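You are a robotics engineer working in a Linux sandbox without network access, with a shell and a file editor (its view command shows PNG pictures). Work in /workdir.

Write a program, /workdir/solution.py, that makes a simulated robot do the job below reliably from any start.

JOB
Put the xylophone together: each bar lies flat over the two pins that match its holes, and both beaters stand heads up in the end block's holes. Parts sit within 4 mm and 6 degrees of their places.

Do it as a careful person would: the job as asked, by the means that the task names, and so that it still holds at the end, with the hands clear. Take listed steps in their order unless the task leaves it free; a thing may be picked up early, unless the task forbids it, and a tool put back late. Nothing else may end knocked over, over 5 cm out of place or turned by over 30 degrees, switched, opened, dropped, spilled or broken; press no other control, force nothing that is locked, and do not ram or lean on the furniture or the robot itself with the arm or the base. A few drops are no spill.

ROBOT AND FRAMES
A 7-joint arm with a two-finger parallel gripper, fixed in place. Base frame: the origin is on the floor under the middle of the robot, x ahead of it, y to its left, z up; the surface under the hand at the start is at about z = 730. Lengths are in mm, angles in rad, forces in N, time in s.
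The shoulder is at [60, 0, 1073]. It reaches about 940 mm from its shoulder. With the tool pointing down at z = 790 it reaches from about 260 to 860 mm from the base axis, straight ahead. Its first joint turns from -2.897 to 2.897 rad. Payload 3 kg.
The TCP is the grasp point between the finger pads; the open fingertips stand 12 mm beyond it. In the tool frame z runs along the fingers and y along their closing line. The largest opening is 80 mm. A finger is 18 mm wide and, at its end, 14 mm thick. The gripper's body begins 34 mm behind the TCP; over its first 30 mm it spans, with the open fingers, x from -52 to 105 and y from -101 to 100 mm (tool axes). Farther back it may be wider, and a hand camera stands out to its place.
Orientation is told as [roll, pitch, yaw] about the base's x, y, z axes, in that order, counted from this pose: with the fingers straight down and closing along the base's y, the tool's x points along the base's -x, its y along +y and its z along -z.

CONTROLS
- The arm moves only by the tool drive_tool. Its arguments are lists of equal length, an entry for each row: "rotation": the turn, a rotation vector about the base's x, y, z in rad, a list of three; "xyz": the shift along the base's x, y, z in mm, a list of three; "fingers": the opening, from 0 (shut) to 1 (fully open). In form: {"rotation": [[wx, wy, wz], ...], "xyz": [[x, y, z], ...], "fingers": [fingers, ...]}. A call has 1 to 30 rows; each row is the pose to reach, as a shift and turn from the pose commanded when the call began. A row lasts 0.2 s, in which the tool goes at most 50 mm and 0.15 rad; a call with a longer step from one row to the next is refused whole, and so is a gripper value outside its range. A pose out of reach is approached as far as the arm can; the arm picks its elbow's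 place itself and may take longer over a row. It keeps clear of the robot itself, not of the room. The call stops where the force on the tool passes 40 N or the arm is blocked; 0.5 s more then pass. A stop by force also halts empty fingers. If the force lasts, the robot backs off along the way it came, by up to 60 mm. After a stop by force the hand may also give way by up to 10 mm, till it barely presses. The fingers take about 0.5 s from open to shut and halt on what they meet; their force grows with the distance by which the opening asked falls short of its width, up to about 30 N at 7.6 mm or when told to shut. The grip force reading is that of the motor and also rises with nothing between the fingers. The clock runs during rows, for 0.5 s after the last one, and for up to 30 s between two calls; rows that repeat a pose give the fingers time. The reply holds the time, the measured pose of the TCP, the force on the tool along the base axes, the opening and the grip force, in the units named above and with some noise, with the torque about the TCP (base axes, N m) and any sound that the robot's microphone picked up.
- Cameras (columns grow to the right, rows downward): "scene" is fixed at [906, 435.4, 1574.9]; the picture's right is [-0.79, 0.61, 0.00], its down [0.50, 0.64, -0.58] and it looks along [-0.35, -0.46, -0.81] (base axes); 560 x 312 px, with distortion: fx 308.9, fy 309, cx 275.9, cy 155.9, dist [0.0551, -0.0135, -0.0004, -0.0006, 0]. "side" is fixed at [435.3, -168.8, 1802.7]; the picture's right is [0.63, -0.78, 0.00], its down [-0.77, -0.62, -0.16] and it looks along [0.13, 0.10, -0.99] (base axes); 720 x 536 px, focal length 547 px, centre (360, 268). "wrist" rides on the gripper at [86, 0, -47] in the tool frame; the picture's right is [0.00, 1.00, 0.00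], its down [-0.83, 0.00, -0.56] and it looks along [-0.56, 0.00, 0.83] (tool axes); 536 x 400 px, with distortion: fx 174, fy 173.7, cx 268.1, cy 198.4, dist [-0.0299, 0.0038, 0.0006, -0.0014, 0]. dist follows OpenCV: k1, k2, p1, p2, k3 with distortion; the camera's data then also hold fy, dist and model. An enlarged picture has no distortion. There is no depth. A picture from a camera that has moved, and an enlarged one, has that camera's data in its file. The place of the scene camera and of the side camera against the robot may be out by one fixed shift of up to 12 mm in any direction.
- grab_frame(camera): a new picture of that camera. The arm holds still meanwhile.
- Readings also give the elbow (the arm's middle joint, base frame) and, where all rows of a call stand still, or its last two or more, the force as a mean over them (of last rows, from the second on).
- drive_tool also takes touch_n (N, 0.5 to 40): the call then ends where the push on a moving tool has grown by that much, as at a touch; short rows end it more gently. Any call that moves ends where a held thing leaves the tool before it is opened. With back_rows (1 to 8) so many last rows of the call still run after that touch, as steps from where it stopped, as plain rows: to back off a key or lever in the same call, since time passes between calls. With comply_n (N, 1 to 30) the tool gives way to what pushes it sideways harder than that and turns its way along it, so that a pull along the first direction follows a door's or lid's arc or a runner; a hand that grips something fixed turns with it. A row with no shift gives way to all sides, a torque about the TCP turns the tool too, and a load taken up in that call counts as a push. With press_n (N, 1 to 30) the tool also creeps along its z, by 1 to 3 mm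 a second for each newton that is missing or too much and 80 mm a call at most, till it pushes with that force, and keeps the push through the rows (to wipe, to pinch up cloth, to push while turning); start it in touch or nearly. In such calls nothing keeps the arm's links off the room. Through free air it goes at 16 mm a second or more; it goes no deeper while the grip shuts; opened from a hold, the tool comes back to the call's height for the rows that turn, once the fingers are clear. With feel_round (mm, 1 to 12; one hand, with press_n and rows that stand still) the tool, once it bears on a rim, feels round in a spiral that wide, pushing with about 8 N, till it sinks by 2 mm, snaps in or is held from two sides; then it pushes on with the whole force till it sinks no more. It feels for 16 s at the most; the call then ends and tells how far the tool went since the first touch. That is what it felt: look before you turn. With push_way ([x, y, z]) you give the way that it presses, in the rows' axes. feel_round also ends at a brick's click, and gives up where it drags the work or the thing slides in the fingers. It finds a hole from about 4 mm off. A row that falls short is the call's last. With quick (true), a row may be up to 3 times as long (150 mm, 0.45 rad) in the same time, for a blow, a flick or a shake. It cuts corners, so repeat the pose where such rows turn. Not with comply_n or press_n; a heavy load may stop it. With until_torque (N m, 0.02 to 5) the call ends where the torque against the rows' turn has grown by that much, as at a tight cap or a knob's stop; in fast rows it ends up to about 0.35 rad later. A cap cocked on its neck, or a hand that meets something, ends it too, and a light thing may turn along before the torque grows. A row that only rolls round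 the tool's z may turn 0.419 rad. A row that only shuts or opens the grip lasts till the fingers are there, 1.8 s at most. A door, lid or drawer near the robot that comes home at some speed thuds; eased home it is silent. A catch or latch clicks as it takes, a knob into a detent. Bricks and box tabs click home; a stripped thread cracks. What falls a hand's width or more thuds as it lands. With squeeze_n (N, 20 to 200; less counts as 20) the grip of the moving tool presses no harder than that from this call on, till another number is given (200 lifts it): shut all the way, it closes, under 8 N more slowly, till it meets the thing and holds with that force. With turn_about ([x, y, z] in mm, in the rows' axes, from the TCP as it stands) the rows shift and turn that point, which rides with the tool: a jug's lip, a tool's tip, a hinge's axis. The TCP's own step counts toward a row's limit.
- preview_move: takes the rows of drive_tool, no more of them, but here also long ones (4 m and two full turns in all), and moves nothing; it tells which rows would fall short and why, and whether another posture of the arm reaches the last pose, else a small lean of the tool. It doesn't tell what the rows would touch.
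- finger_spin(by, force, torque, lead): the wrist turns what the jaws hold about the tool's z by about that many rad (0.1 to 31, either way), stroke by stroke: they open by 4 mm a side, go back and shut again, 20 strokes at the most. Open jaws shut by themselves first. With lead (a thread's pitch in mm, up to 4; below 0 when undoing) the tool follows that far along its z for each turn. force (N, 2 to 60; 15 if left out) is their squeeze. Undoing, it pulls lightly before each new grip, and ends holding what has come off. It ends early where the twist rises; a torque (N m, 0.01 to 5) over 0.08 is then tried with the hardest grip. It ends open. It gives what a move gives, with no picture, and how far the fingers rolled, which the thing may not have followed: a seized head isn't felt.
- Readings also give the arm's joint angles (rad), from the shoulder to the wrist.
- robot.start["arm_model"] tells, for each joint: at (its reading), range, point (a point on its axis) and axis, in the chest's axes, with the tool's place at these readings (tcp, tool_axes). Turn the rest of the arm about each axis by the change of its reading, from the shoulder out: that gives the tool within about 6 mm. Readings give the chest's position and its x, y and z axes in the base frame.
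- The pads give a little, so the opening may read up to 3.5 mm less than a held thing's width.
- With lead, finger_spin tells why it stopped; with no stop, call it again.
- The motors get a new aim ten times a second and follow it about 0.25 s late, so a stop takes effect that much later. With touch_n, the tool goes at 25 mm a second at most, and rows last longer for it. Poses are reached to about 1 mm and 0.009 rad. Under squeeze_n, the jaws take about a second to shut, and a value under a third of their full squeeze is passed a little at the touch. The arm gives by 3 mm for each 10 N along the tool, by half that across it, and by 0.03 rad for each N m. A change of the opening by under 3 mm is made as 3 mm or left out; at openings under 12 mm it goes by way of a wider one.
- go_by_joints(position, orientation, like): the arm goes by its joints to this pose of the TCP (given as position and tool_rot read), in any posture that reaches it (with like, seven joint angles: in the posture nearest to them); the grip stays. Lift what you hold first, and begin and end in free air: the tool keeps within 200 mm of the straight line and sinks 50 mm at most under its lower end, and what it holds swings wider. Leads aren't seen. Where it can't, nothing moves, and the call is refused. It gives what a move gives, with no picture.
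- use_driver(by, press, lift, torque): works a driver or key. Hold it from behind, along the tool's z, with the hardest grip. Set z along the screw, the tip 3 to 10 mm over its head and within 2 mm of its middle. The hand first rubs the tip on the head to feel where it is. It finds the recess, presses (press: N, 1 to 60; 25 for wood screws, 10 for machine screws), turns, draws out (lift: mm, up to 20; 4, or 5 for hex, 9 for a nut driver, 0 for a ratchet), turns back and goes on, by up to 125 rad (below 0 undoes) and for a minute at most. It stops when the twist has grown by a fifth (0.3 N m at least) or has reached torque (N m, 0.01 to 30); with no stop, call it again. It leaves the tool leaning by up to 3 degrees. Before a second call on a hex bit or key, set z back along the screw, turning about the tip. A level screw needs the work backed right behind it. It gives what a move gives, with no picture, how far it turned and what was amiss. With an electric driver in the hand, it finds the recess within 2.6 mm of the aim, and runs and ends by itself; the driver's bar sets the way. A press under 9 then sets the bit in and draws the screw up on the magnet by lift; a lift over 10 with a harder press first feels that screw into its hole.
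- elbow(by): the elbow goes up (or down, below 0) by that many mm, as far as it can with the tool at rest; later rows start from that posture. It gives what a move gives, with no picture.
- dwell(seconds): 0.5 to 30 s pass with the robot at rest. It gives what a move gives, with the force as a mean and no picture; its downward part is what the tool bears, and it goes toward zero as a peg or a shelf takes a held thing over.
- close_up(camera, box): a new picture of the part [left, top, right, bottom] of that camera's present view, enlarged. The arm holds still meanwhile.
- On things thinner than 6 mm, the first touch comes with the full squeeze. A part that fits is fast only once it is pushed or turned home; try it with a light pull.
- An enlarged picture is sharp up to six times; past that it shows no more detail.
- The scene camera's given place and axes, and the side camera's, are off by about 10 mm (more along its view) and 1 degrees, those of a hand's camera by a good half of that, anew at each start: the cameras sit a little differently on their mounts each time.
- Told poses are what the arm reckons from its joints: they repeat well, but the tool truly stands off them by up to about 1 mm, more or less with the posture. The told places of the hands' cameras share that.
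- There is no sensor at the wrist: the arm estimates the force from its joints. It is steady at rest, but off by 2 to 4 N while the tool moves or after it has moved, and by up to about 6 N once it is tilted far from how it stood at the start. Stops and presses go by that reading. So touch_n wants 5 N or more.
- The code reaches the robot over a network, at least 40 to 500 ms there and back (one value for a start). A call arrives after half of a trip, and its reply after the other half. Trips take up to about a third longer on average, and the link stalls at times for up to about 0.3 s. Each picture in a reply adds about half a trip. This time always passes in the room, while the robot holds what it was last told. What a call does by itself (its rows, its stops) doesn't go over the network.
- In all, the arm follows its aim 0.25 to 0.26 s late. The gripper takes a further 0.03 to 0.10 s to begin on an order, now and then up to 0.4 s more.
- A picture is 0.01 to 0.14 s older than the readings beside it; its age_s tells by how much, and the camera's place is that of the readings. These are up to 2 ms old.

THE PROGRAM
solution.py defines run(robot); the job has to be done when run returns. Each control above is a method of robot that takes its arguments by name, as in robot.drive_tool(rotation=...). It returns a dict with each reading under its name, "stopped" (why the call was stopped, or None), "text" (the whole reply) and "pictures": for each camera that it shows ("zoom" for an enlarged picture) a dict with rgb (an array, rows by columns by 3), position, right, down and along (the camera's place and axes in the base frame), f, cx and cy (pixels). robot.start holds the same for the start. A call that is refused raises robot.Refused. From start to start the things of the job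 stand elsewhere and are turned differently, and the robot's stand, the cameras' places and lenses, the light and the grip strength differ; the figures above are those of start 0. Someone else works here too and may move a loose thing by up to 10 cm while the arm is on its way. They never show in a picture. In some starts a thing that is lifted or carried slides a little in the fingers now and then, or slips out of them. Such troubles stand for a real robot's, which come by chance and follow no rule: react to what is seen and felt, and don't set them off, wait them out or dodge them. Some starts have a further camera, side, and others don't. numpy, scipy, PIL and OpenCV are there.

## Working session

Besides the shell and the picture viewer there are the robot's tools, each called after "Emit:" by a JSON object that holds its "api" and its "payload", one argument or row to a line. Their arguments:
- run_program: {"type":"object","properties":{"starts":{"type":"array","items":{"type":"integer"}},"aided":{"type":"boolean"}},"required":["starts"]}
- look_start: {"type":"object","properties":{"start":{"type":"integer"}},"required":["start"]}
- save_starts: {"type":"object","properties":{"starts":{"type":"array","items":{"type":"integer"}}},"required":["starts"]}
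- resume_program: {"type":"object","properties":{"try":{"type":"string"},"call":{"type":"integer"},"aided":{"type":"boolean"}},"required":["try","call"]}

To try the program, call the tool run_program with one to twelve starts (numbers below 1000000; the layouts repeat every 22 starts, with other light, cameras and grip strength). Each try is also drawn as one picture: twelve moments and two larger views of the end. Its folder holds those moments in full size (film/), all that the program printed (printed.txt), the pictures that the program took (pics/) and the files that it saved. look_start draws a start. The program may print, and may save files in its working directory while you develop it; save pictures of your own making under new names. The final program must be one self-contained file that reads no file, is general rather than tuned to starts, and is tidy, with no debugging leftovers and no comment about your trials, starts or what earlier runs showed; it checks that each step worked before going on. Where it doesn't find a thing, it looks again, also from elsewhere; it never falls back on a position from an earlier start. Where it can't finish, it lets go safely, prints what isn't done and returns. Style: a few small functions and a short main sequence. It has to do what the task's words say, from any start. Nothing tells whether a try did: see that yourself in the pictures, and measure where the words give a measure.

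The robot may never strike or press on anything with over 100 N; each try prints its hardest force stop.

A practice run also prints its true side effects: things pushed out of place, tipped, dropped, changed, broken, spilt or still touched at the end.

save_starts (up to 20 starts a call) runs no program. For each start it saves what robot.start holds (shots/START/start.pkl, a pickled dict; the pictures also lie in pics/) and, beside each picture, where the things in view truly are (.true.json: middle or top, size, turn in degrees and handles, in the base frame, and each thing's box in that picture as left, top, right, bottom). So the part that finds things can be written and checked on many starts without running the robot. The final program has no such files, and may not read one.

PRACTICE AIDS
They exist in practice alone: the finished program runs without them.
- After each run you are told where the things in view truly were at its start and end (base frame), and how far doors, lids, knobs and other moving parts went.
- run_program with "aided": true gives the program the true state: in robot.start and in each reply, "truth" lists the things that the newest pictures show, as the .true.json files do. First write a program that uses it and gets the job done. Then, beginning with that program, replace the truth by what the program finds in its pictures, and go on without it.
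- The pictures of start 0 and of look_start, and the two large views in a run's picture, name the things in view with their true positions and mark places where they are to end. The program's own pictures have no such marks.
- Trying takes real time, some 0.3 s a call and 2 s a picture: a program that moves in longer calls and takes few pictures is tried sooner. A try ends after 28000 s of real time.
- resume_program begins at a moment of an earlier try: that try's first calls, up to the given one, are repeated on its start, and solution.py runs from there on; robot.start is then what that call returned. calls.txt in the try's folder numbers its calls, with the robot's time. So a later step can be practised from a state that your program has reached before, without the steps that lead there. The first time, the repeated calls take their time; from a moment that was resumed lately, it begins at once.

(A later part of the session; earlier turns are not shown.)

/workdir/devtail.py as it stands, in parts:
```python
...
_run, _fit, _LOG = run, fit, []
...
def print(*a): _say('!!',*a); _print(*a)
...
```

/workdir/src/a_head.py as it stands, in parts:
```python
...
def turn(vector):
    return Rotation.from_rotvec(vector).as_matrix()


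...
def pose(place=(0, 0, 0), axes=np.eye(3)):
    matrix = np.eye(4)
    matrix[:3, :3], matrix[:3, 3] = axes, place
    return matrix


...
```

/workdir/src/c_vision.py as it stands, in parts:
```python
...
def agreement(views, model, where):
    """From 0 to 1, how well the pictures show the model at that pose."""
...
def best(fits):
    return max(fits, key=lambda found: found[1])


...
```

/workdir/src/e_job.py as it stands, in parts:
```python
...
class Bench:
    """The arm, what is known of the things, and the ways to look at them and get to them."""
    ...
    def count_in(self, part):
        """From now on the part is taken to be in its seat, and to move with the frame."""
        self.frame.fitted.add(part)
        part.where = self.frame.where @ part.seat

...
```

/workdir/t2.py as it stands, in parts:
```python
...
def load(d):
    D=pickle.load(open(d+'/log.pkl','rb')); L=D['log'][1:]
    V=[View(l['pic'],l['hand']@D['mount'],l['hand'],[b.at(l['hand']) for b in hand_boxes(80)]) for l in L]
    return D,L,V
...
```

```bash
cd /workdir; sed -n 331,700p src/e_job.py; cat devtail.py; cat dv.py
```

```text
    if bench.clearance(hand_for(bench, bar.seat, pins + 12), 32) < 2:
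        raise Impasse("the hand has no room over its pins")
    line_up(bench, bar.seat, pins + 12, look)
    short = next((gap for gap in np.arange(0.5, 15, 0.5)
                  if bench.clearance(hand_for(bench, bar.seat, gap), 32) > 0.8), 15)
    arm.move(hand_for(bench, bar.seat, pins + 4), stride=5)
    if arm.feel_to(hand_for(bench, bar.seat, short), stride=2) + short > 16 or arm.width < 3:
        raise Trouble("it does not go over the pins")
    let_go(bench, 32)
    arm.move(raised(arm.aim, 70), stride=15)


def turn_seat(bench, beater):
    """Turns the beater's seat about its axis, so that the hand has room and reach."""
    seats = []
    for angle in np.radians(np.arange(10, 175, 5)):
        seat = pose(beater.seat[:3, 3], turn(angle * Z) @ UPRIGHT)
        hand = hand_for(bench, seat)
        strain = max(stretch(hand @ pose(-50 * Z)) + 10, 0)
        seats.append((seat, min(bench.clearance(hand, 24), 3) - 0.2 * strain - abs(angle - 0.95)))
    beater.seat = best(seats)[0]


def stand_beater(bench, beater):
    """Lowers the beater, head up, to the bottom of its hole in the end block."""
    arm, frame = bench.arm, bench.frame
    hole, depth = np.r_[beater.seat[:2, 3], frame.BLOCK_TOP], frame.HOLE_DEPTH

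    def look():
        view = arm.look(apply(frame.where, hole + 18 * np.vstack([np.eye(3), -np.eye(3)])))
        bench.see_in_hand(arm.look(), view)
        found = fit([bench.past_held(view)], Hole(hole), frame.where, SHIFTED, 4)
        return bench.move_frame(found, Hole.sure)

    def way_left():
        return (arm.hand - hand_for(bench, beater.seat))[2, 3]

    bench.see_in_hand(arm.look())
    turn_seat(bench, beater)
    # From a little aside and behind, the camera sees the whole hole next to the beater's end.
    for lift in (depth + 38, depth + 10):
        line_up(bench, beater.seat @ pose([0, 9, -5]), lift, look)
    arm.move(*[hand_for(bench, beater.seat, depth + gap) for gap in (10, 4)], stride=4)
    arm.feel_to(hand_for(bench, beater.seat, -5), stride=1.5)
    if way_left() > 6 and arm.width > 3:
        arm.feel_round()
    if way_left() > 6 or arm.width < 3:
        raise Trouble("it does not go into the hole")
    let_go(bench, 24)
    arm.back_off(50)


def check(bench, part):
    """Makes sure, from more than one place if need be, that the part sits in its seat."""
    for yaw in (0, 0.7, -0.7):
        if bench.see_in_seat(part):
            return
        bench.face(part.where[:3, 3], yaw, 180)
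        bench.see_frame(bench.arm.look())
    if not bench.see_in_seat(part):
        bench.find_again(part)
    if part not in bench.frame.fitted:
        raise Trouble("it is not in its seat")


# ---------------------------------------------------------------- the job

def recover(bench):
    """Gets the hand clear after a mishap; what it still holds stays in it."""
    arm, part = bench.arm, bench.held
    if part:
        arm.grip(0)
        if arm.width > 3:
            arm.drive(path(arm.aim, raised(arm.aim, 35), 10))
            return
        bench.held, part.where = None, arm.hand @ bench.hold
        if norm((part.where - bench.frame.where @ part.seat)[:2, 3]) < 4:
            bench.count_in(part)
    if arm.aim[2, 3] < bench.frame.where[2, 3] + 160:
        arm.grip(arm.opening or max(arm.width + 8, 17))
        arm.back_off(50)


def put_back(bench):
    """Sets the held part down where it was taken, or else where the hand is."""
    arm = bench.arm
    with suppress(Trouble):
        bench.travel(raised(bench.taken, 30))
    arm.feel_to(raised(arm.aim, (bench.taken - arm.aim)[2, 3]), stride=3)
    bench.held.where, bench.held = arm.hand @ bench.hold, None
    arm.grip(arm.width + 12)
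    arm.back_off(60)


def fit_part(bench, part):
    """Takes one part to its seat, starting over from wherever a mishap leaves it."""
    fitted = bench.frame.fitted
    for attempt in range(6):
        try:
            if not bench.held and part not in fitted and (attempt or part.where is None):
                bench.find_again(part)
            if not bench.held and part not in fitted:
                pick_up(bench, part)
            if bench.held:
                (seat_bar if isinstance(part, Bar) else stand_beater)(bench, part)
            check(bench, part)
            bench.done.add(part)
            return
        except Trouble as trouble:
            print(f"{part.name}: {trouble}")
            recover(bench)
            if part.where is None or (attempt and isinstance(trouble, Impasse)):
                break
    if bench.held:
        put_back(bench)


def get_bearings(bench):
    """Finds the frame, calibrates the camera on it, and finds the parts."""
    for _ in range(3):
        try:
            bench.find_frame()
            bench.calibrate()
            bench.survey(bench.survey(bench.bars + bench.beaters, SURVEY[:2], thorough=False), SURVEY)
            return
        except Trouble as trouble:
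            print(f"frame: {trouble}")
    raise Trouble("the frame cannot be measured")


def share_out_holes(bench):
    """The beater that is nearer to the robot goes first, and into the farther hole."""
    bench.beaters.sort(key=lambda part: np.inf if part.where is None else norm(part.where[:3, 3] - SHOULDER))
    holes = sorted(Frame.HOLES, key=lambda hole: -norm(apply(bench.frame.where, hole) - SHOULDER))
    for beater, hole in zip(bench.beaters, holes):
        beater.seat = pose(hole + (Beater.LENGTH / 2 - Frame.HOLE_DEPTH) * Z, UPRIGHT)


def inspect(bench):
    """Looks the xylophone over from above; a part that has come off is no longer done."""
    bench.find_frame_again()
    for part in bench.bars + bench.beaters:
        if part in bench.done:
            try:
                check(bench, part)
            except Trouble as trouble:
                print(f"{part.name}: {trouble}")
                bench.done.remove(part)


def assemble(bench):
    # Every other bar goes first: with no neighbours yet, it can be lowered right onto the felt.
    bars = bench.bars[::2] + bench.bars[1::2]
    for _ in range(2):
        for part in 2 * bars + 2 * bench.beaters:
            if part not in bench.done:
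                fit_part(bench, part)
        inspect(bench)
        if len(bench.done) == len(bars + bench.beaters):
            return


def run(robot):
    bench = Bench(robot)
    try:
        get_bearings(bench)
        share_out_holes(bench)
        assemble(bench)
    except Trouble as trouble:
        print(trouble)
    undone = [part.name for part in bench.bars + bench.beaters if part not in bench.done]
    print("not done: " + ", ".join(undone) if undone else "the xylophone is together")


# ======== development only
import pickle, traceback, sys
_run, _fit, _LOG = run, fit, []
def _d(T): return ' '.join(f'{x:.1f}' for x in np.r_[T[:3,3],np.degrees(heading(T[:3,0])),np.degrees(np.arcsin(np.clip(T[2,0],-1,1))),np.degrees(np.arcsin(np.clip(T[2,1],-1,1)))])
_OUT=[]
def _say(*a): _OUT.append(' '.join(map(str,a)))
def fit(views, model, start, freedom, within):
    T,a=_fit(views,model,start,freedom,within); who=sys._getframe(1).f_code.co_name
    if who not in('<listcomp>','spot','<genexpr>','fit_loose','fit_level'):
        extra=''
        if who=='see_in_hand': extra='hand '+_d(inv(views[0].hand)@T)
        _say(f'    {who} {model.name} {a:.2f} [{_d(T)}] moved [{_d(inv(start)@T)}]',extra)
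    return T,a
_spot=spot
def spot(*a,**k):
    T,s=_spot(*a,**k); _say(f'    spot {a[1].name} {s:.2f} [{_d(T)}]'); return T,s
_fl=fit_loose
def fit_loose(v,p,g):
    T,s=_fl(v,p,g)
    if sys._getframe(1).f_code.co_name=='confirm' or s>.4: _say(sys._getframe(1).f_code.co_name[:4],f'    loose {p.name} {s:.2f} [{_d(T)}] from [{_d(g)}]')
    return T,s
_solve=solve_mount
def solve_mount(*a):
    m,F=_solve(*a); _say('    MOUNT',np.round(m[:3,3],2).tolist(),Rotation.from_matrix(m[:3,:3]).as_rotvec().round(5).tolist()); _say('    FRAME',_d(F),[round(agreement([v],a[1],F),2) for v in a[0]]); return m,F
_print=print
def print(*a): _say('!!',*a); _print(*a)
class _R:
    def __init__(s,r): s.r=r; s.start=r.start; s.Refused=r.Refused; s.truth={}
    def __getattr__(s,n):
        def call(**k):
            r=getattr(s.r,n)(**k); q=dict(r)
            if 'pictures' in q: q['pictures']={c:dict(p,rgb=cv2.imencode('.png',p['rgb'])[1]) for c,p in q['pictures'].items()}
            _LOG.append((n,k,q)); f=sys._getframe(1); st=[]
            while f and len(st)<4:
                if f.f_code.co_name not in('drive','look','run'): st.append(f.f_code.co_name)
                f=f.f_back
            if n=='close_up':
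                _say(len(_LOG),'look','<'.join(st[:3]),round(r['pictures']['zoom']['f']))
                for t in r.get('truth') or []:
                    key=t['name']; v=(t.get('centre'),t.get('yaw'),t.get('tilt'))
                    if v not in s.truth.setdefault(key,[]): s.truth[key].append(v); _say('       TRUE',key,*v)
            else: _say(len(_LOG),n,'<'.join(st[:3]),len(k.get('xyz',[])),'t',r.get('time'),r.get('position'),r.get('contact_force'),'w',r.get('gripper_width'),'q',np.round(r.get('joint angles',[]),1).tolist(),(r['stopped'] or '')[:90],'REACH' if 'out of reach' in r['text'] else '',*[l for l in r['text'].split('\n') if 'sound' in l or 'heard' in l or 'feel_round' in k and ('fe' in l or 'sank' in l)])
            return r
        return call
def run(robot):
    try: _run(_R(robot))
    except Exception: print(traceback.format_exc())
    finally:
        if 'Replay' not in type(robot).__name__:
            open('trace.txt','w').write('\n'.join(_OUT)+'\n'); pickle.dump((robot.start,_LOG),open('log.pkl','wb'))
import sys,glob,json,pickle,time,numpy as np,cv2
exec(''.join(open(f).read() for f in sorted(glob.glob('/workdir/src/*.py'))))
np.set_printoptions(precision=2,suppress=True,linewidth=200)
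def undist(p):
    p=dict(p)
    if 'dist' in p:
        K=np.array([[p['f'],0,p['cx']],[0,p['fy'],p['cy']],[0,0,1]]); K2=K.copy(); K2[1,1]=p['f']
        p['rgb']=cv2.undistort(p['rgb'],K,np.array(p['dist']),None,K2)
    return p
def desc(T): return np.r_[T[:3,3],np.degrees(heading(T[:3,0])),np.degrees(np.arcsin(np.clip(T[2,0],-1,1))),np.degrees(np.arcsin(np.clip(T[2,1],-1,1)))]
def draw(view,model,T,k=2,im=None):
    if im is None: im=cv2.resize(np.clip(view.rgb,0,255).astype(np.uint8),None,fx=k,fy=k,interpolation=cv2.INTER_CUBIC)
    rows,pl,ok=match(view,model,T,1.5)
    if len(rows):
        e=abs(misfit(rows,pl,inv(view.camera)@T))
        for uv,g in zip(view.pixels(apply(T,rows[:,:3])),ok&(e<.7)): cv2.circle(im,tuple(int(round((x+.5)*k-.5)) for x in uv),1,(0,255,0) if g else (255,0,255),-1)
    return im
def sheet(ims,cols,name='m.png'):
    h=max(i.shape[0] for i in ims); w=max(i.shape[1] for i in ims)
    M=np.zeros((h*((len(ims)+cols-1)//cols),w*cols,3),np.uint8)
    for i,im in enumerate(ims): M[i//cols*h:i//cols*h+im.shape[0],i%cols*w:i%cols*w+im.shape[1]]=im
    cv2.imwrite(name,M[...,::-1])
FRAME=Frame(); BARL=[Bar(*b) for b in BARS]
import re
def loadrun(d):
    """views by call number, with .truth (name -> list of (centre,yaw,tilt)), .tag"""
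    start,log=pickle.load(open(d+'/log.pkl','rb')); tr=open(d+'/trace.txt').read()
    mm=re.findall(r'MOUNT (\[.*?\]) (\[.*?\])',tr)
    H0=pose(start['position'],Rotation.from_euler('xyz',start['tool_rot']).as_matrix()@FINGERS_DOWN)
    m=pose(eval(mm[-1][0]),turn(eval(mm[-1][1]))) if mm else inv(H0)@camera_pose(start['pictures']['wrist'])
    ff=re.findall(r'FRAME (\S+) (\S+) (\S+) (\S+)',tr); F=None
    if ff: f=list(map(float,ff[-1])); F=pose(f[:3],turn(np.radians(f[3])*Z))
    tags=dict((int(a),b) for a,b in re.findall(r'^(\d+) look (\S+)',tr,re.M)); st=start; V={}
    class L(dict):
        def __missing__(s,n):
            st,r,k=V[n]; p=dict(r['pictures']['zoom']); p['rgb']=cv2.imdecode(p['rgb'],1)
            H=pose(st['position'],Rotation.from_euler('xyz',st['tool_rot']).as_matrix()@FINGERS_DOWN)
            v=View(p,H@m,H,[b.at(H) for b in hand_boxes(st['gripper_width'])]) if k['camera']=='wrist' else View(p,camera_pose(p))
            v.truth=r.get('truth'); v.tag=tags.get(n); v.raw=p['rgb']; s[n]=v; return v
    for i,(n,k,r) in enumerate(log,1):
        if n=='close_up': V[i]=(st,r,k)
        elif 'position' in r: st=r
    return L(),tags,m,F
def trues(v,part):
    out=[]
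    for t in v.truth or []:
        if t['name']==(part.name.replace(' bar',' xylophone bar') if isinstance(part,Bar) else 'xylophone beater'):
            out.append(pose(np.array(t['centre'])+[0,0,.3],turn(np.radians(t['yaw']+(0 if isinstance(part,Bar) else 90))*Z)))
    return out
```

```bash
cd /workdir; cat tr.sh; ls runs | tail -30; for s in 7 8 21; do echo == $s; grep -n -E "look<line_up<stand|see_in_seat|look hole|!!" runs/014_start$s/trace.txt | grep -v " bar " | awk '{print substr($0,1,150)}' | tail -42; done
```

```text
#!/bin/bash
# tr.sh run pattern-start lines
f=/workdir/runs/$1/trace.txt; n=$(grep -n -m1 -E "$2" $f | cut -d: -f1); sed -n "$((n-${4:-0})),$((n+$3))p" $f | sed -e 's/<<module>//; s/<_run_code//; s/drive_tool //; s/xylophone //; s/the commanded pose.*//' | cut -c1-${5:-190}
003_start0
004_start0
005_start0
006_start0
007_start0
008_start0
008_start2
008_start20
008_start6
009_start0
010_start0
011_start0
012_start0
012_start6
013_start1
013_start2
013_start21
013_start3
013_start5
013_start7
013_start8
013_start9
014_start21
014_start7
014_start8
== 7
565:!! beater: it does not line up
576:    look hole 0.00 [534.4 492.8 740.9 45.2 0.0 0.0] moved [0.0 -0.0 0.0 0.0 0.0 0.0] 
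588:    look hole 0.00 [533.7 492.8 740.9 45.3 0.0 0.0] moved [-0.0 0.0 0.0 0.0 0.0 0.0] 
598:    look hole 0.00 [534.1 492.6 740.9 45.2 0.0 0.0] moved [0.0 0.0 0.0 0.0 0.0 0.0] 
609:    look hole 0.00 [534.2 492.8 740.9 45.2 0.0 0.0] moved [0.0 -0.0 0.0 -0.0 0.0 0.0] 
621:    look hole 0.00 [534.3 492.6 740.9 45.2 0.0 0.0] moved [0.0 0.0 0.0 0.0 0.0 0.0] 
627:!! beater: it does not line up
654:    look hole 1.00 [534.4 492.6 740.9 45.2 0.0 0.0] moved [0.1 -0.3 0.0 -0.0 0.0 0.0] 
660:    look hole 1.00 [534.1 492.8 740.9 45.2 0.0 0.0] moved [-0.1 0.3 0.0 -0.0 0.0 0.0] 
666:405 look see_in_seat<check<fit_part 311
668:    see_in_seat beater 0.58 [625.4 360.2 829.2 139.0 88.6 0.9] moved [0.0 -0.6 -1.9 -0.9 1.1 0.0] 
669:    see_in_seat beater 0.88 [625.7 359.2 830.2 -113.6 88.7 0.7] moved [1.0 0.1 -1.1 0.2 -2.2 0.0] 
675:409 look see_in_seat<check<fit_part 576
676:    see_in_seat beater 0.56 [623.5 360.6 829.2 -127.0 88.5 1.1] moved [0.0 -2.4 -1.3 -1.1 -1.0 -0.0] 
677:    see_in_seat beater 0.50 [623.4 360.4 831.1 -129.2 87.9 1.6] moved [1.9 -0.2 -0.1 -0.5 -0.4 -0.0] 
696:    look hole 1.00 [534.6 493.3 740.9 45.2 0.0 0.0] moved [0.7 0.0 0.0 -0.0 0.0 0.0] 
702:    look hole 1.00 [534.2 493.3 740.9 45.2 0.0 0.0] moved [-0.3 0.2 0.0 -0.0 0.0 0.0] 
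708:431 look see_in_seat<check<fit_part 396
710:    see_in_seat beater 0.90 [666.4 403.5 829.2 90.6 88.1 -0.6] moved [0.0 1.4 0.6 0.6 1.8 -0.0] 
711:    see_in_seat beater 0.90 [666.7 402.9 830.2 72.4 88.9 -0.6] moved [1.0 0.0 -0.7 -0.0 -1.0 -0.0] 
716:435 look see_in_seat<check<inspect 649
719:436 look see_in_seat<check<inspect 616
722:437 look see_in_seat<check<inspect 587
725:438 look see_in_seat<check<inspect 564
728:439 look see_in_seat<check<inspect 534
734:442 look see_in_seat<check<inspect 405
737:443 look see_in_seat<check<inspect 380
740:444 look see_in_seat<check<inspect 358
743:445 look see_in_seat<check<inspect 336
746:446 look see_in_seat<check<inspect 375
747:    see_in_seat beater 0.38 [667.6 403.6 829.2 3.5 87.3 -2.6] moved [0.0 2.5 0.5 2.6 -0.8 0.0] 
748:    see_in_seat beater 0.38 [666.3 403.9 831.1 132.7 88.4 0.6] moved [1.9 -1.2 0.8 -3.2 2.3 0.1] 
752:449 look see_in_seat<check<inspect 581
753:    see_in_seat beater 0.67 [665.2 403.8 829.2 47.3 88.1 -1.7] moved [0.0 1.1 1.5 1.7 0.9 -0.0] 
754:    see_in_seat beater 0.67 [665.1 403.7 829.8 47.0 88.4 -1.4] moved [0.6 -0.1 -0.1 -0.3 -0.1 -0.0] 
755:450 look see_in_seat<check<inspect 672
756:    see_in_seat beater 0.00 [624.0 359.0 829.2 -175.5 88.4 1.6] moved [0.0 -1.7 -3.1 -1.6 0.2 0.0] 
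757:    see_in_seat beater 0.00 [624.0 359.0 829.4 -175.2 88.4 1.6] moved [0.2 -0.0 -0.0 -0.0 -0.0 -0.0] 
761:453 look see_in_seat<check<inspect 571
762:    see_in_seat beater 0.52 [623.6 360.8 829.2 -126.1 88.6 1.0] moved [0.0 -2.0 -1.3 -1.0 -0.9 -0.0] 
763:    see_in_seat beater 0.54 [623.4 360.5 831.5 -129.4 87.8 1.7] moved [2.3 -0.2 -0.1 -0.7 -0.5 -0.0] 
764:!! the xylophone is together
== 8
91:51 look see_in_seat<check<fit_part 476
111:64 look see_in_seat<check<fit_part 424
131:77 look see_in_seat<check<fit_part 383
153:90 look see_in_seat<check<fit_part 340
173:103 look see_in_seat<check<fit_part 466
194:116 look see_in_seat<check<fit_part 404
214:129 look see_in_seat<check<fit_part 370
234:142 look see_in_seat<check<fit_part 334
255:    look hole 1.00 [677.1 -129.9 740.8 -0.2 0.0 0.0] moved [0.8 0.6 0.0 -0.0 0.0 0.0] 
261:    look hole 1.00 [677.2 -130.0 740.8 -0.2 0.0 0.0] moved [0.1 -0.1 0.0 -0.0 0.0 0.0] 
267:162 look see_in_seat<check<fit_part 338
269:    see_in_seat beater 0.90 [707.6 -282.8 829.1 59.4 86.5 0.3] moved [0.0 0.0 5.3 -0.3 3.5 0.0] 
270:    see_in_seat beater 0.92 [706.5 -284.5 830.0 60.5 87.0 0.3] moved [0.8 0.0 -2.1 -0.0 -0.5 -0.0] 
290:    look hole 1.00 [677.1 -130.3 740.8 -0.2 0.0 0.0] moved [-0.1 -0.3 0.0 -0.0 0.0 0.0] 
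296:    look hole 1.00 [677.0 -130.4 740.8 -0.2 0.0 0.0] moved [-0.1 -0.1 0.0 -0.0 0.0 0.0] 
302:185 look see_in_seat<check<fit_part 314
304:    see_in_seat beater 0.58 [650.4 -285.5 829.1 44.7 87.6 -0.4] moved [0.0 0.6 2.6 0.4 2.4 -0.0] 
305:    see_in_seat beater 0.90 [649.6 -286.8 830.2 16.1 89.3 -0.4] moved [1.1 0.0 -1.6 0.0 -1.8 0.0] 
311:189 look see_in_seat<check<fit_part 576
312:    see_in_seat beater 0.79 [649.9 -283.9 829.1 58.5 86.7 0.2] moved [0.0 -0.8 3.8 -0.2 3.3 0.0] 
313:    see_in_seat beater 0.79 [649.6 -283.8 830.9 70.0 87.1 0.7] moved [1.7 -0.3 -0.3 -0.5 -0.5 -0.0] 
317:192 look see_in_seat<check<inspect 649
320:193 look see_in_seat<check<inspect 622
323:194 look see_in_seat<check<inspect 592
329:197 look see_in_seat<check<inspect 454
332:198 look see_in_seat<check<inspect 423
335:199 look see_in_seat<check<inspect 395
338:200 look see_in_seat<check<inspect 370
341:201 look see_in_seat<check<inspect 350
344:202 look see_in_seat<check<inspect 332
347:203 look see_in_seat<check<inspect 375
348:    see_in_seat beater 0.99 [707.2 -285.4 829.1 31.0 87.2 -1.1] moved [0.0 1.0 3.5 1.1 2.6 -0.0] 
349:    see_in_seat beater 1.00 [707.0 -285.0 830.2 67.0 87.0 0.6] moved [1.1 -0.4 0.1 -1.8 0.3 0.0] 
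350:204 look see_in_seat<check<inspect 408
351:    see_in_seat beater 0.79 [649.6 -284.2 829.1 32.8 87.9 -0.8] moved [0.0 -0.9 3.3 0.8 2.0 -0.0] 
352:    see_in_seat beater 0.75 [649.5 -284.0 830.2 62.0 87.4 0.3] moved [1.1 -0.2 0.1 -1.1 0.6 0.0] 
353:!! the xylophone is together
== 21
274:162 look see_in_seat<check<fit_part 293
276:    see_in_seat beater 0.12 [645.0 -350.8 829.8 85.3 85.8 2.1] moved [0.0 -0.2 -15.8 -2.1 3.6 0.1] 
277:    see_in_seat beater 0.29 [638.7 -362.3 839.4 -153.7 83.9 3.0] moved [8.7 1.8 -13.6 -0.9 -9.0 -0.1] 
282:166 look see_in_seat<check<fit_part 571
283:    see_in_seat beater 0.75 [657.1 -339.6 829.8 -33.7 84.8 -5.2] moved [0.0 3.8 -0.4 5.2 0.1 -0.0] 
284:    see_in_seat beater 0.77 [656.9 -339.6 830.5 -35.5 85.1 -4.9] moved [0.8 -0.2 -0.1 -0.3 -0.2 -0.0] 
303:    look hole 1.00 [626.3 -180.8 741.5 0.2 0.0 0.0] moved [0.7 -0.5 0.0 0.0 0.0 0.0] 
310:    look hole 0.95 [625.9 -180.3 741.5 0.2 0.0 0.0] moved [-0.4 0.5 0.0 0.0 0.0 0.0] 
316:188 look see_in_seat<check<fit_part 289
318:    see_in_seat beater 0.58 [598.1 -337.2 829.8 55.6 88.0 0.0] moved [0.0 -0.4 -0.1 -0.0 2.0 0.0] 
319:    see_in_seat beater 0.93 [597.7 -337.8 830.9 68.8 89.9 0.0] moved [1.2 -0.0 -0.7 -0.0 -1.9 -0.0] 
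324:192 look see_in_seat<check<fit_part 576
325:    see_in_seat beater 0.40 [598.2 -336.9 829.8 -17.3 89.0 -0.9] moved [0.0 -0.8 0.1 0.9 0.3 -0.0] 
326:    see_in_seat beater 0.35 [597.7 -336.9 834.7 -163.4 88.8 0.7] moved [5.0 -0.5 -0.3 -1.7 -1.2 -0.0] 
330:195 look see_in_seat<check<fit_part 586
331:    see_in_seat beater 0.79 [598.0 -337.1 829.8 20.3 89.0 -0.6] moved [0.0 -0.8 -0.8 0.6 0.8 -0.0] 
332:    see_in_seat beater 0.79 [597.8 -337.3 831.2 -12.0 89.5 -0.5] moved [1.5 -0.1 -0.3 -0.1 -0.6 -0.0] 
336:198 look see_in_seat<check<inspect 648
339:199 look see_in_seat<check<inspect 616
342:200 look see_in_seat<check<inspect 586
345:201 look see_in_seat<check<inspect 564
348:202 look see_in_seat<check<inspect 529
354:205 look see_in_seat<check<inspect 403
357:206 look see_in_seat<check<inspect 380
360:207 look see_in_seat<check<inspect 356
363:208 look see_in_seat<check<inspect 338
366:209 look see_in_seat<check<inspect 375
367:    see_in_seat beater 0.04 [657.3 -337.5 829.8 -20.3 88.0 -1.9] moved [0.0 1.8 1.2 1.9 0.5 -0.0] 
368:    see_in_seat beater 0.17 [656.9 -337.0 823.1 48.0 88.7 -0.2] moved [-6.7 -0.4 0.2 -1.7 0.8 0.0] 
372:212 look see_in_seat<check<inspect 580
373:    see_in_seat beater 0.67 [657.1 -339.7 829.8 -33.6 84.9 -5.1] moved [0.0 3.8 -0.5 5.1 0.1 -0.0] 
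374:    see_in_seat beater 0.67 [656.9 -339.7 830.5 -35.5 85.2 -4.8] moved [0.7 -0.2 -0.1 -0.3 -0.2 -0.0] 
375:213 look see_in_seat<check<inspect 672
376:    see_in_seat beater 0.00 [598.4 -337.7 829.8 -87.9 90.0 -0.0] moved [0.0 0.2 -0.2 0.0 -0.0 0.0] 
377:    see_in_seat beater 0.00 [598.4 -335.4 830.6 -94.5 88.1 -1.0] moved [0.8 -1.2 1.9 1.0 -1.6 0.0] 
381:216 look see_in_seat<check<inspect 576
382:    see_in_seat beater 0.42 [598.1 -337.0 829.8 -17.7 89.1 -0.9] moved [0.0 -0.7 -0.0 0.9 0.3 -0.0] 
383:    see_in_seat beater 0.42 [597.5 -337.1 834.4 -161.6 89.0 0.6] moved [4.7 -0.5 -0.4 -1.5 -1.1 -0.0] 
387:219 look see_in_seat<check<inspect 591
388:    see_in_seat beater 0.73 [597.9 -337.2 829.8 23.3 88.8 -0.6] moved [0.0 -0.8 -0.9 0.6 1.0 -0.0] 
389:    see_in_seat beater 0.79 [597.8 -337.3 831.2 -3.7 89.4 -0.5] moved [1.5 -0.1 -0.2 -0.1 -0.7 -0.0] 
390:!! the xylophone is together
```

```bash
cd /workdir; ls runs/014_start21; for s in 014_start7 014_start8 014_start21 013_start1 013_start2 013_start3 013_start5 013_start8 013_start9 013_start21 012_start0 012_start6; do echo == $s; grep -E "TRUE xylophone( frame)? [\[\(]" runs/$s/trace.txt | tail -1;  grep -E "TRUE.*beater" runs/$s/trace.txt | grep -E " 8[23][0-9]" | tail -5; done; grep TRUE runs/014_start21/trace.txt | head -20
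```

```text
calls.txt
film
film.png
log.pkl
pics
printed.txt
solution.py
trace.txt
== 014_start7
       TRUE xylophone frame [535.0, 493.0, 774.0] -45.0 0
       TRUE xylophone beater [626.0, 360.0, 830.0] -47.0 2
       TRUE xylophone beater [625.0, 360.0, 830.0] -47.0 2
       TRUE xylophone beater [667.0, 403.0, 830.0] 89.0 1
== 014_start8
       TRUE xylophone frame [677.0, -130.0, 774.0] -90.0 0
       TRUE xylophone beater [707.0, -284.0, 830.0] -106.0 3
       TRUE xylophone beater [649.0, -287.0, 830.0] 19.0 1
       TRUE xylophone beater [650.0, -284.0, 830.0] 21.0 3
== 014_start21
       TRUE xylophone frame [627.0, -180.0, 774.0] -90.0 0
       TRUE xylophone beater [658.0, -340.0, 830.0] -112.0 4
       TRUE xylophone beater [598.0, -337.0, 830.0] 22.0 0
== 013_start1
       TRUE xylophone frame [627.0, -30.0, 774.0] -90.0 0
       TRUE xylophone beater [652.0, -188.0, 830.0] -96.0 2
       TRUE xylophone beater [602.0, -185.0, 830.0] 38.0 3
== 013_start2
       TRUE xylophone frame [677.0, 20.0, 774.0] -90.0 0
       TRUE xylophone beater [708.0, -138.0, 830.0] 57.0 3
       TRUE xylophone beater [651.0, -137.0, 830.0] -115.0 2
== 013_start3
       TRUE xylophone frame [677.0, -30.0, 774.0] -90.0 0
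       TRUE xylophone beater [707.0, -190.0, 830.0] 56.0 3
       TRUE xylophone beater [651.0, -184.0, 830.0] -112.0 3
== 013_start5
       TRUE xylophone frame [680.0, -116.0, 774.0] -89.0 0
       TRUE xylophone beater [708.0, -284.0, 830.0] 35.0 3
       TRUE xylophone beater [715.0, -269.0, 830.0] 26.0 4
       TRUE xylophone beater [715.0, -274.0, 830.0] 28.0 3
       TRUE xylophone beater [654.0, -272.0, 830.0] -117.0 2
== 013_start8
       TRUE xylophone frame [687.0, -20.0, 774.0] -37.0 0
       TRUE xylophone beater [702.0, -284.0, 830.0] -103.0 4
       TRUE xylophone beater [708.0, -289.0, 830.0] -103.0 3
       TRUE xylophone beater [702.0, -291.0, 830.0] -89.0 4
       TRUE xylophone beater [702.0, -291.0, 830.0] -88.0 4
       TRUE xylophone beater [824.0, -93.0, 830.0] -48.0 4
== 013_start9
       TRUE xylophone frame [535.0, 493.0, 774.0] -45.0 0
       TRUE xylophone beater [664.0, 401.0, 830.0] 89.0 2
       TRUE xylophone beater [624.0, 361.0, 830.0] -47.0 2
== 013_start21
       TRUE xylophone frame [627.0, -179.0, 774.0] -90.0 0
       TRUE xylophone beater [655.0, -333.0, 830.0] 36.0 3
       TRUE xylophone beater [654.0, -339.0, 830.0] 36.0 3
       TRUE xylophone beater [602.0, -339.0, 830.0] -116.0 4
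== 012_start0
       TRUE xylophone frame [677.0, -80.0, 774.0] -90.0 0
       TRUE xylophone beater [707.0, -235.0, 830.0] 43.0 2
       TRUE xylophone beater [649.0, -237.0, 830.0] -118.0 0
== 012_start6
       TRUE xylophone frame [535.0, 493.0, 774.0] -45.0 0
       TRUE xylophone beater [664.0, 401.0, 830.0] 79.0 2
       TRUE red xylophone bar [547.0, 115.0, 755.0] -90.0 0
       TRUE orange xylophone bar [612.0, -475.0, 755.0] -90.0 0
       TRUE yellow xylophone bar [677.0, 115.0, 755.0] -90.0 0
       TRUE green xylophone bar [482.0, -475.0, 755.0] -90.0 0
       TRUE teal xylophone bar [677.0, -475.0, 755.0] -90.0 0
       TRUE blue xylophone bar [482.0, 115.0, 755.0] -90.0 0
       TRUE purple xylophone bar [547.0, -475.0, 755.0] -90.0 0
       TRUE pink xylophone bar [612.0, 115.0, 755.0] -90.0 0
       TRUE xylophone beater [743.0, 105.0, 762.0] 0.0 90
       TRUE xylophone beater [743.0, -465.0, 762.0] 180.0 90
       TRUE xylophone frame [627.0, -180.0, 774.0] -90.0 0
       TRUE plywood board [607.0, -180.0, 746.0] -90.0 0
       TRUE red t-shirt [919.0, -467.0, 761.0] None None
       TRUE pink xylophone bar [627.0, -302.0, 823.0] 180.0 0
       TRUE pink xylophone bar [626.0, -302.0, 788.0] -180.0 0
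       TRUE blue xylophone bar [626.0, -227.0, 824.0] -180.0 1
       TRUE blue xylophone bar [627.0, -227.0, 788.0] 180.0 0
       TRUE green xylophone bar [627.0, -154.0, 823.0] 0.0 0
       TRUE green xylophone bar [627.0, -153.0, 788.0] 0.0 0
       TRUE folded blue t-shirt [892.0, -715.0, 761.0] -94.0 0
```

```bash
cd /workdir; grep -E "MOUNT|FRAME" runs/014_start21/trace.txt; sed -n '243,284p' runs/014_start21/trace.txt | sed -e 's/drive_tool //; s/xylophone //' | cut -c1-200; sed -n '150,165p' runs/014_start21/calls.txt | cut -c1-200; cat rp.py | head -40
```

```text
    MOUNT [71.67, -1.56, -30.68] [-0.47196, -0.46477, 1.51634]
    FRAME 626.7 -180.2 741.5 0.2 0.0 0.0 [0.82, 0.85, 0.84, 0.92, 0.93, 0.94, 0.77, 0.8]
    see_in_seat red bar 0.97 [626.8 -42.7 788.8 -0.1 -0.0 0.0] moved [-0.3 -0.0 0.8 0.0 -0.0 0.0] 
143 move<travel<hover_over 17 t 302.7 [741.9, 120.8, 828.8] [-1.1, 0.3, 0.9] w 17.1 q [0.9, 1.0, -0.9, 1.6, 0.9, 1.0, 1.3]  
144 look confirm<hover_over<pick_up 242
       TRUE top right linen drawer [762.0, 555.0, 776.0] None None
conf     loose beater 0.96 [742.3 105.5 762.2 90.1 0.0 0.0] from [741.6 106.3 762.6 90.2 0.0 0.0]
145 move<pick_up<fit_part 3 t 304.6 [742.5, 120.5, 787.0] [0.8, -0.9, -0.5] w 17.1 q [0.8, 1.1, -0.9, 1.5, 0.9, 1.0, 1.3]  
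146 feel_to<pick_up<fit_part 7 t 306.9 [742.2, 120.3, 763.3] [0.2, 0.1, -0.2] w 17.1 q [0.8, 1.1, -0.8, 1.5, 1.0, 0.9, 1.3]  
147 grip<pick_up<fit_part 3 t 308.5 [742.2, 120.3, 763.4] [0.3, 0.4, -0.3] w 6.5 q [0.8, 1.1, -0.8, 1.5, 1.0, 0.9, 1.3]  
148 move<pick_up<fit_part 6 t 310.4 [742.0, 119.9, 813.2] [-0.7, 0.3, 0.1] w 6.5 q [0.9, 1.0, -0.9, 1.6, 0.9, 1.0, 1.3]  
149 look stand_beater<fit_part<assemble 161
       TRUE beater [742.0, 104.0, 812.0] 0.0 90
    see_in_hand beater 0.92 [741.8 104.9 812.5 90.0 -0.4 -0.0] moved [-0.6 -0.2 -0.3 -0.1 0.3 0.0] hand -15.0 -0.2 0.7 -0.1 0.3 0.0
150 move<travel<line_up 20 t 315.9 [669.6, -298.5, 912.8] [3.7, -1.9, 1.2] w 6.5 q [-0.3, 0.9, -0.6, 1.5, 1.7, 1.9, 0.7]  
151 move<travel<line_up 4 t 317.5 [660.3, -348.2, 912.0] [3.3, -2.3, 1.4] w 6.5 q [-0.5, 1.1, -0.5, 1.3, 1.8, 2.0, 0.8]  
152 look line_up<stand_beater<fit_part 801
       TRUE beater [661.0, -347.0, 896.0] -111.0 0
153 look line_up<stand_beater<fit_part 161
    see_in_hand beater 1.00 [660.9 -347.3 897.1 -135.1 89.6 0.1] moved [0.0 0.1 0.2 -0.1 -0.2 -0.0] hand -14.9 -0.0 1.0 -0.3 0.1 0.0
    look hole 0.99 [626.9 -180.5 741.5 0.2 0.0 0.0] moved [-0.8 -0.1 0.0 -0.0 0.0 0.0] 
154 move<travel<line_up 4 t 320.0 [658.9, -347.7, 883.6] [3.3, -2.8, 1.5] w 6.5 q [-0.5, 1.1, -0.6, 1.3, 1.8, 2.0, 0.8]  
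155 look line_up<stand_beater<fit_part 801
       TRUE beater [660.0, -346.0, 867.0] -112.0 0
156 look line_up<stand_beater<fit_part 161
       TRUE beater [660.0, -346.0, 868.0] -112.0 0
    see_in_hand beater 0.90 [659.4 -346.8 868.7 161.5 89.9 0.1] moved [0.0 -0.0 -0.0 0.0 0.0 -0.0] hand -14.9 -0.1 1.0 -0.2 0.1 0.0
    look hole 0.99 [625.8 -181.0 741.5 0.2 0.0 0.0] moved [-1.0 -0.5 0.0 -0.0 0.0 0.0] 
157 move<stand_beater<fit_part 6 t 322.9 [653.6, -338.6, 877.3] [2.8, -2.9, 1.6] w 6.5 q [-0.5, 1.1, -0.6, 1.4, 1.8, 2.0, 0.8]  
158 feel_to<stand_beater<fit_part 20 t 327.7 [653.3, -338.7, 848.0] [2.9, -2.3, 1.0] w 6.5 q [-0.5, 1.2, -0.5, 1.3, 1.8, 2.0, 0.7]  
159 feel_to<stand_beater<fit_part 7 t 329.8 [654.1, -338.9, 845.7] [2.4, -1.9, 1.3] w 6.5 q [-0.5, 1.2, -0.5, 1.3, 1.8, 2.0, 0.7] stopped in row 6: the force on the tool changed by as much as was aske
160 grip<let_go<stand_beater 3 t 331.3 [654.1, -338.9, 845.7] [2.3, -1.9, 1.0] w 23.6 q [-0.5, 1.2, -0.5, 1.3, 1.8, 2.0, 0.7]  
161 back_off<stand_beater<fit_part 5 t 333.1 [625.1, -379.4, 845.5] [1.9, -2.4, 0.9] w 23.6 q [-0.6, 1.2, -0.5, 1.2, 1.8, 2.0, 0.8]  
162 look see_in_seat<check<fit_part 293
       TRUE beater [658.0, -340.0, 830.0] -112.0 4
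    see_in_seat beater 0.12 [645.0 -350.8 829.8 85.3 85.8 2.1] moved [0.0 -0.2 -15.8 -2.1 3.6 0.1] 
    see_in_seat beater 0.29 [638.7 -362.3 839.4 -153.7 83.9 3.0] moved [8.7 1.8 -13.6 -0.9 -9.0 -0.1] 
163 move<travel<face 20 t 338.4 [642.3, -355.7, 910.7] [1.4, -0.8, 0.3] w 23.6 q [-0.0, 0.9, -1.0, 1.5, 1.4, 1.6, -0.3]  
164 move<travel<face 17 t 342.7 [655.5, -336.3, 964.4] [-0.5, -0.9, 0.5] w 23.6 q [0.4, 0.9, -1.2, 1.6, 0.9, 1.3, -1.0]  
165 look check<fit_part<assemble 161
    see_frame frame 0.78 [625.5 -180.3 741.5 0.2 0.0 0.0] moved [-0.3 0.8 0.0 0.1 0.0 0.0] 
166 look see_in_seat<check<fit_part 571
    see_in_seat beater 0.75 [657.1 -339.6 829.8 -33.7 84.8 -5.2] moved [0.0 3.8 -0.4 5.2 0.1 -0.0] 
    see_in_seat beater 0.77 [656.9 -339.6 830.5 -35.5 85.1 -4.9] moved [0.8 -0.2 -0.1 -0.3 -0.2 -0.0] 
150 315.9 s drive_tool
151 317.5 s drive_tool
152 317.8 s close_up
153 318.2 s close_up
154 320.0 s drive_tool
155 320.3 s close_up
156 320.7 s close_up
157 322.9 s drive_tool
158 327.7 s drive_tool
159 329.8 s drive_tool
160 331.3 s drive_tool
161 333.1 s drive_tool
162 333.4 s close_up
163 338.4 s drive_tool
164 342.7 s drive_tool
165 343.0 s close_up
"""replay a logged run with the code that ran (or src with 'new'); stops at call N and leaves the frames in F"""
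import sys,pickle,cv2,numpy as np
class Stop(BaseException): pass
class Refused(Exception): pass
def unpack(r):
    r=dict(r)
    if 'pictures' in r: r['pictures']={c:dict(p,rgb=cv2.imdecode(p['rgb'],1)) for c,p in r['pictures'].items()}
    return r
class Replay:
    Refused=Refused
    def __init__(s,d,stop): s.start,s.log=pickle.load(open(d+'/log.pkl','rb')); s.i=0; s.stop=stop
    def __getattr__(s,n):
        def call(**k):
            if s.i>=min(s.stop,len(s.log)) or s.log[s.i][0]!=n:
                f=sys._getframe(); s.frames={}
                while f: s.frames.setdefault(f.f_code.co_name,dict(f.f_locals)); f=f.f_back
                raise Stop
            s.i+=1; return unpack(s.log[s.i-1][2])
        return call
def replay(d,stop=10**9,new=False):
    g={'__name__':'sol'}; exec(open('/workdir/solution.py' if new else d+'/solution.py').read(),g); r=Replay(d,stop)
    try: g['run'](r)
    except Stop: pass
    return g,r
def getview(d,n,mount,g):
    """view of call number n (1-based)"""
    start,log=pickle.load(open(d+'/log.pkl','rb'))
    st=[start]+[l[2] for l in log[:n] if 'position' in l[2]]; st=st[-1]
    H=g['pose'](st['position'],g['Rotation'].from_euler('xyz',st['tool_rot']).as_matrix()@g['FINGERS_DOWN'])
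    return g['View'](unpack(log[n-1][2])['pictures']['zoom'],H@mount,H,[b.at(H) for b in g['hand_boxes'](st['gripper_width'])])
```

```bash
cd /workdir; cat start0/pics/000_scene.json | head -30; ls shots | head -30; python - <<'E'
import json,glob
f=sorted(glob.glob('/workdir/shots/0/pics/*side*.true.json')+glob.glob('/workdir/shots/0/*side*.true.json'))
print(f)
d=json.load(open(f[0]))
print(type(d)); 
for t in (d if isinstance(d,list) else d.get('things',d)):
    if 'beater' in str(t) or 'frame' in str(t) or 'pink' in str(t): print(t)
E
```

```text
{"position": [906.0, 435.4, 1574.9], "right": [-0.7919, 0.6106, 0.0], "down": [0.4969, 0.6444, -0.5812], "along": [-0.3549, -0.4603, -0.8138], "f": 308.9, "cx": 275.9, "cy": 155.9, "fy": 309.0, "dist": [0.0551, -0.0135, -0.0004, -0.0006, 0], "model": "radial", "age_s": 0.061}0
1
10
11
12
13
14
15
16
17
18
19
2
20
21
3
4
5
6
7
8
9
['/workdir/shots/0/pics/000_side.true.json']
<class 'dict'>
{'name': 'pink xylophone bar', 'centre': [662.0, 215.0, 755.0], 'size': [109.0, 25.0, 13.0], 'yaw': -90.0, 'tilt': 0, 'foot_top_z': [749.0, 762.0], 'box': [258, 125, 307, 168]}
{'name': 'xylophone beater', 'centre': [793.0, 205.0, 762.0], 'size': [22.0, 21.0, 159.0], 'yaw': 0.0, 'tilt': 90, 'foot_top_z': [749.0, 775.0], 'box': [296, 75, 358, 125]}
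{'name': 'xylophone beater', 'centre': [793.0, -365.0, 762.0], 'size': [22.0, 21.0, 159.0], 'yaw': 180.0, 'tilt': 90, 'foot_top_z': [749.0, 775.0], 'box': [520, 247, 589, 300]}
{'name': 'xylophone frame', 'centre': [677.0, -80.0, 774.0], 'size': [348.0, 135.0, 64.0], 'yaw': -90.0, 'tilt': 0, 'foot_top_z': [742.0, 805.0], 'box': [312, 148, 491, 305]}
```

View /workdir/start0/pics/000_side.png

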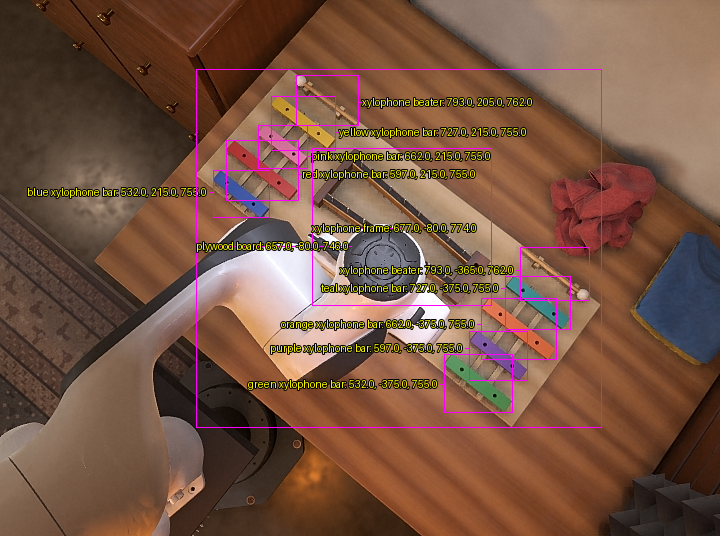

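```bash
cd /workdir; mkdir -p exp; cat > exp/common.py <<'E'

def _bench(robot, mount, frame, lens, fitted=True):
    import types
    if 'position' not in robot.start: robot.start=robot.dwell(seconds=0.5)
    robot.start=dict(robot.start); robot.start['pictures']={'wrist':dict(lens,rgb=np.zeros((400,536,3),np.uint8),position=[0,0,0],right=[1,0,0],down=[0,1,0],along=[0,0,1])}
    b=Bench(robot); b.arm.mount=pose(mount[0],turn(mount[1])); b.frame.where=pose(frame[:3],turn(np.radians(frame[3])*Z))
    if fitted:
        for p in b.bars: b.count_in(p)
    return b
def _lean_fit(views,beater,frame):
    seat=frame.where@beater.seat; piv=pose(-65*X)
    starts=[seat@piv@pose(axes=turn([0,a,b]))@inv(piv) for a,b in product((-.05,-.025,0,.025,.05),repeat=2)]
    starts.sort(key=lambda s:-agreement(views,beater,s))
    T,s=best(_fit(views,beater,st,[3,20,20,0,20,20],2.5) for st in starts[:5])
    L=inv(frame.where)@T; c=L[:3,3]-beater.seat[:3,3]; tilt=np.degrees(L[:2,0]); tip=c[:2]-79.6*L[:2,0]; rim=c[:2]-50.6*L[:2,0]
    return T,f'score {s:.2f} centre {c.round(1)} tilt {tilt.round(1)} tip {tip.round(1)} rim {rim.round(1)}'
E
python - <<'E'
import pickle
s,l=pickle.load(open('/workdir/runs/014_start21/log.pkl','rb'))
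p=s['pictures']['wrist']; print({k:v for k,v in p.items() if k!='rgb'})
print(l[153][2]['text']); print(l[158][2]['text']); print(l[159][2]['text'])
E
```

```text
{'position': array([ 299.7, -293.6, 1069.6]), 'right': array([-5.e-04,  1.e+00,  9.e-04]), 'down': array([ 0.8281, -0.    ,  0.5606]), 'along': array([ 0.5606,  0.0011, -0.8281]), 'f': 174.0, 'cx': 268.1, 'cy': 198.4, 'fy': 173.7, 'dist': array([-0.0299,  0.0038,  0.0006, -0.0014,  0.    ]), 'model': 'radial', 'age_s': 0.019}
time: 320.0
position: [658.9, -347.7, 883.6]
tool_rot: [-2.278, 1.568, 1.824]
contact_force: [3.3, -2.8, 1.5]
moment: [-0.32, 0.11, 0.8]
gripper_width: 6.5
gripper_force: 37.9
joint angles: [-0.485, 1.141, -0.552, 1.306, 1.836, 2.016, 0.791]
elbow: [319.9, -186.0, 1140.0]
joints allow a turn about the tool's z of: [1.222, -4.538]
chest position: [-0.1, 0.0, 1073.1]
chest axes: [[1.0, 0.0, 0.0], [0.0, 1.0, 0.0], [0.0, 0.0, 1.0]]
time: 329.8
position: [654.1, -338.9, 845.7]
tool_rot: [-2.323, 1.567, 1.778]
contact_force: [2.4, -1.9, 1.3]
moment: [-0.11, 0.05, 0.76]
gripper_width: 6.5
gripper_force: 38.2
joint angles: [-0.497, 1.194, -0.52, 1.297, 1.824, 1.998, 0.738]
elbow: [321.9, -189.0, 1123.0]
joints allow a turn about the tool's z of: [1.222, -4.712]
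chest position: [-0.1, 0.0, 1073.1]
chest axes: [[1.0, 0.0, 0.0], [0.0, 1.0, 0.0], [0.0, 0.0, 1.0]]
stopped in row 6: the force on the tool changed by as much as was asked; the commanded pose now lies on the row's line, as far along as the tool got
time: 331.3
position: [654.1, -338.9, 845.7]
tool_rot: [-2.342, 1.566, 1.759]
contact_force: [2.3, -1.9, 1.0]
mean force: [2.33, -2.02, 1.04]
moment: [-0.1, 0.05, 0.72]
gripper_width: 23.6
gripper_force: 0.0
joint angles: [-0.497, 1.194, -0.52, 1.297, 1.824, 1.998, 0.738]
elbow: [321.9, -189.0, 1123.0]
joints allow a turn about the tool's z of: [1.222, -4.712]
chest position: [-0.1, 0.0, 1073.1]
chest axes: [[1.0, 0.0, 0.0], [0.0, 1.0, 0.0], [0.0, 0.0, 1.0]]
```

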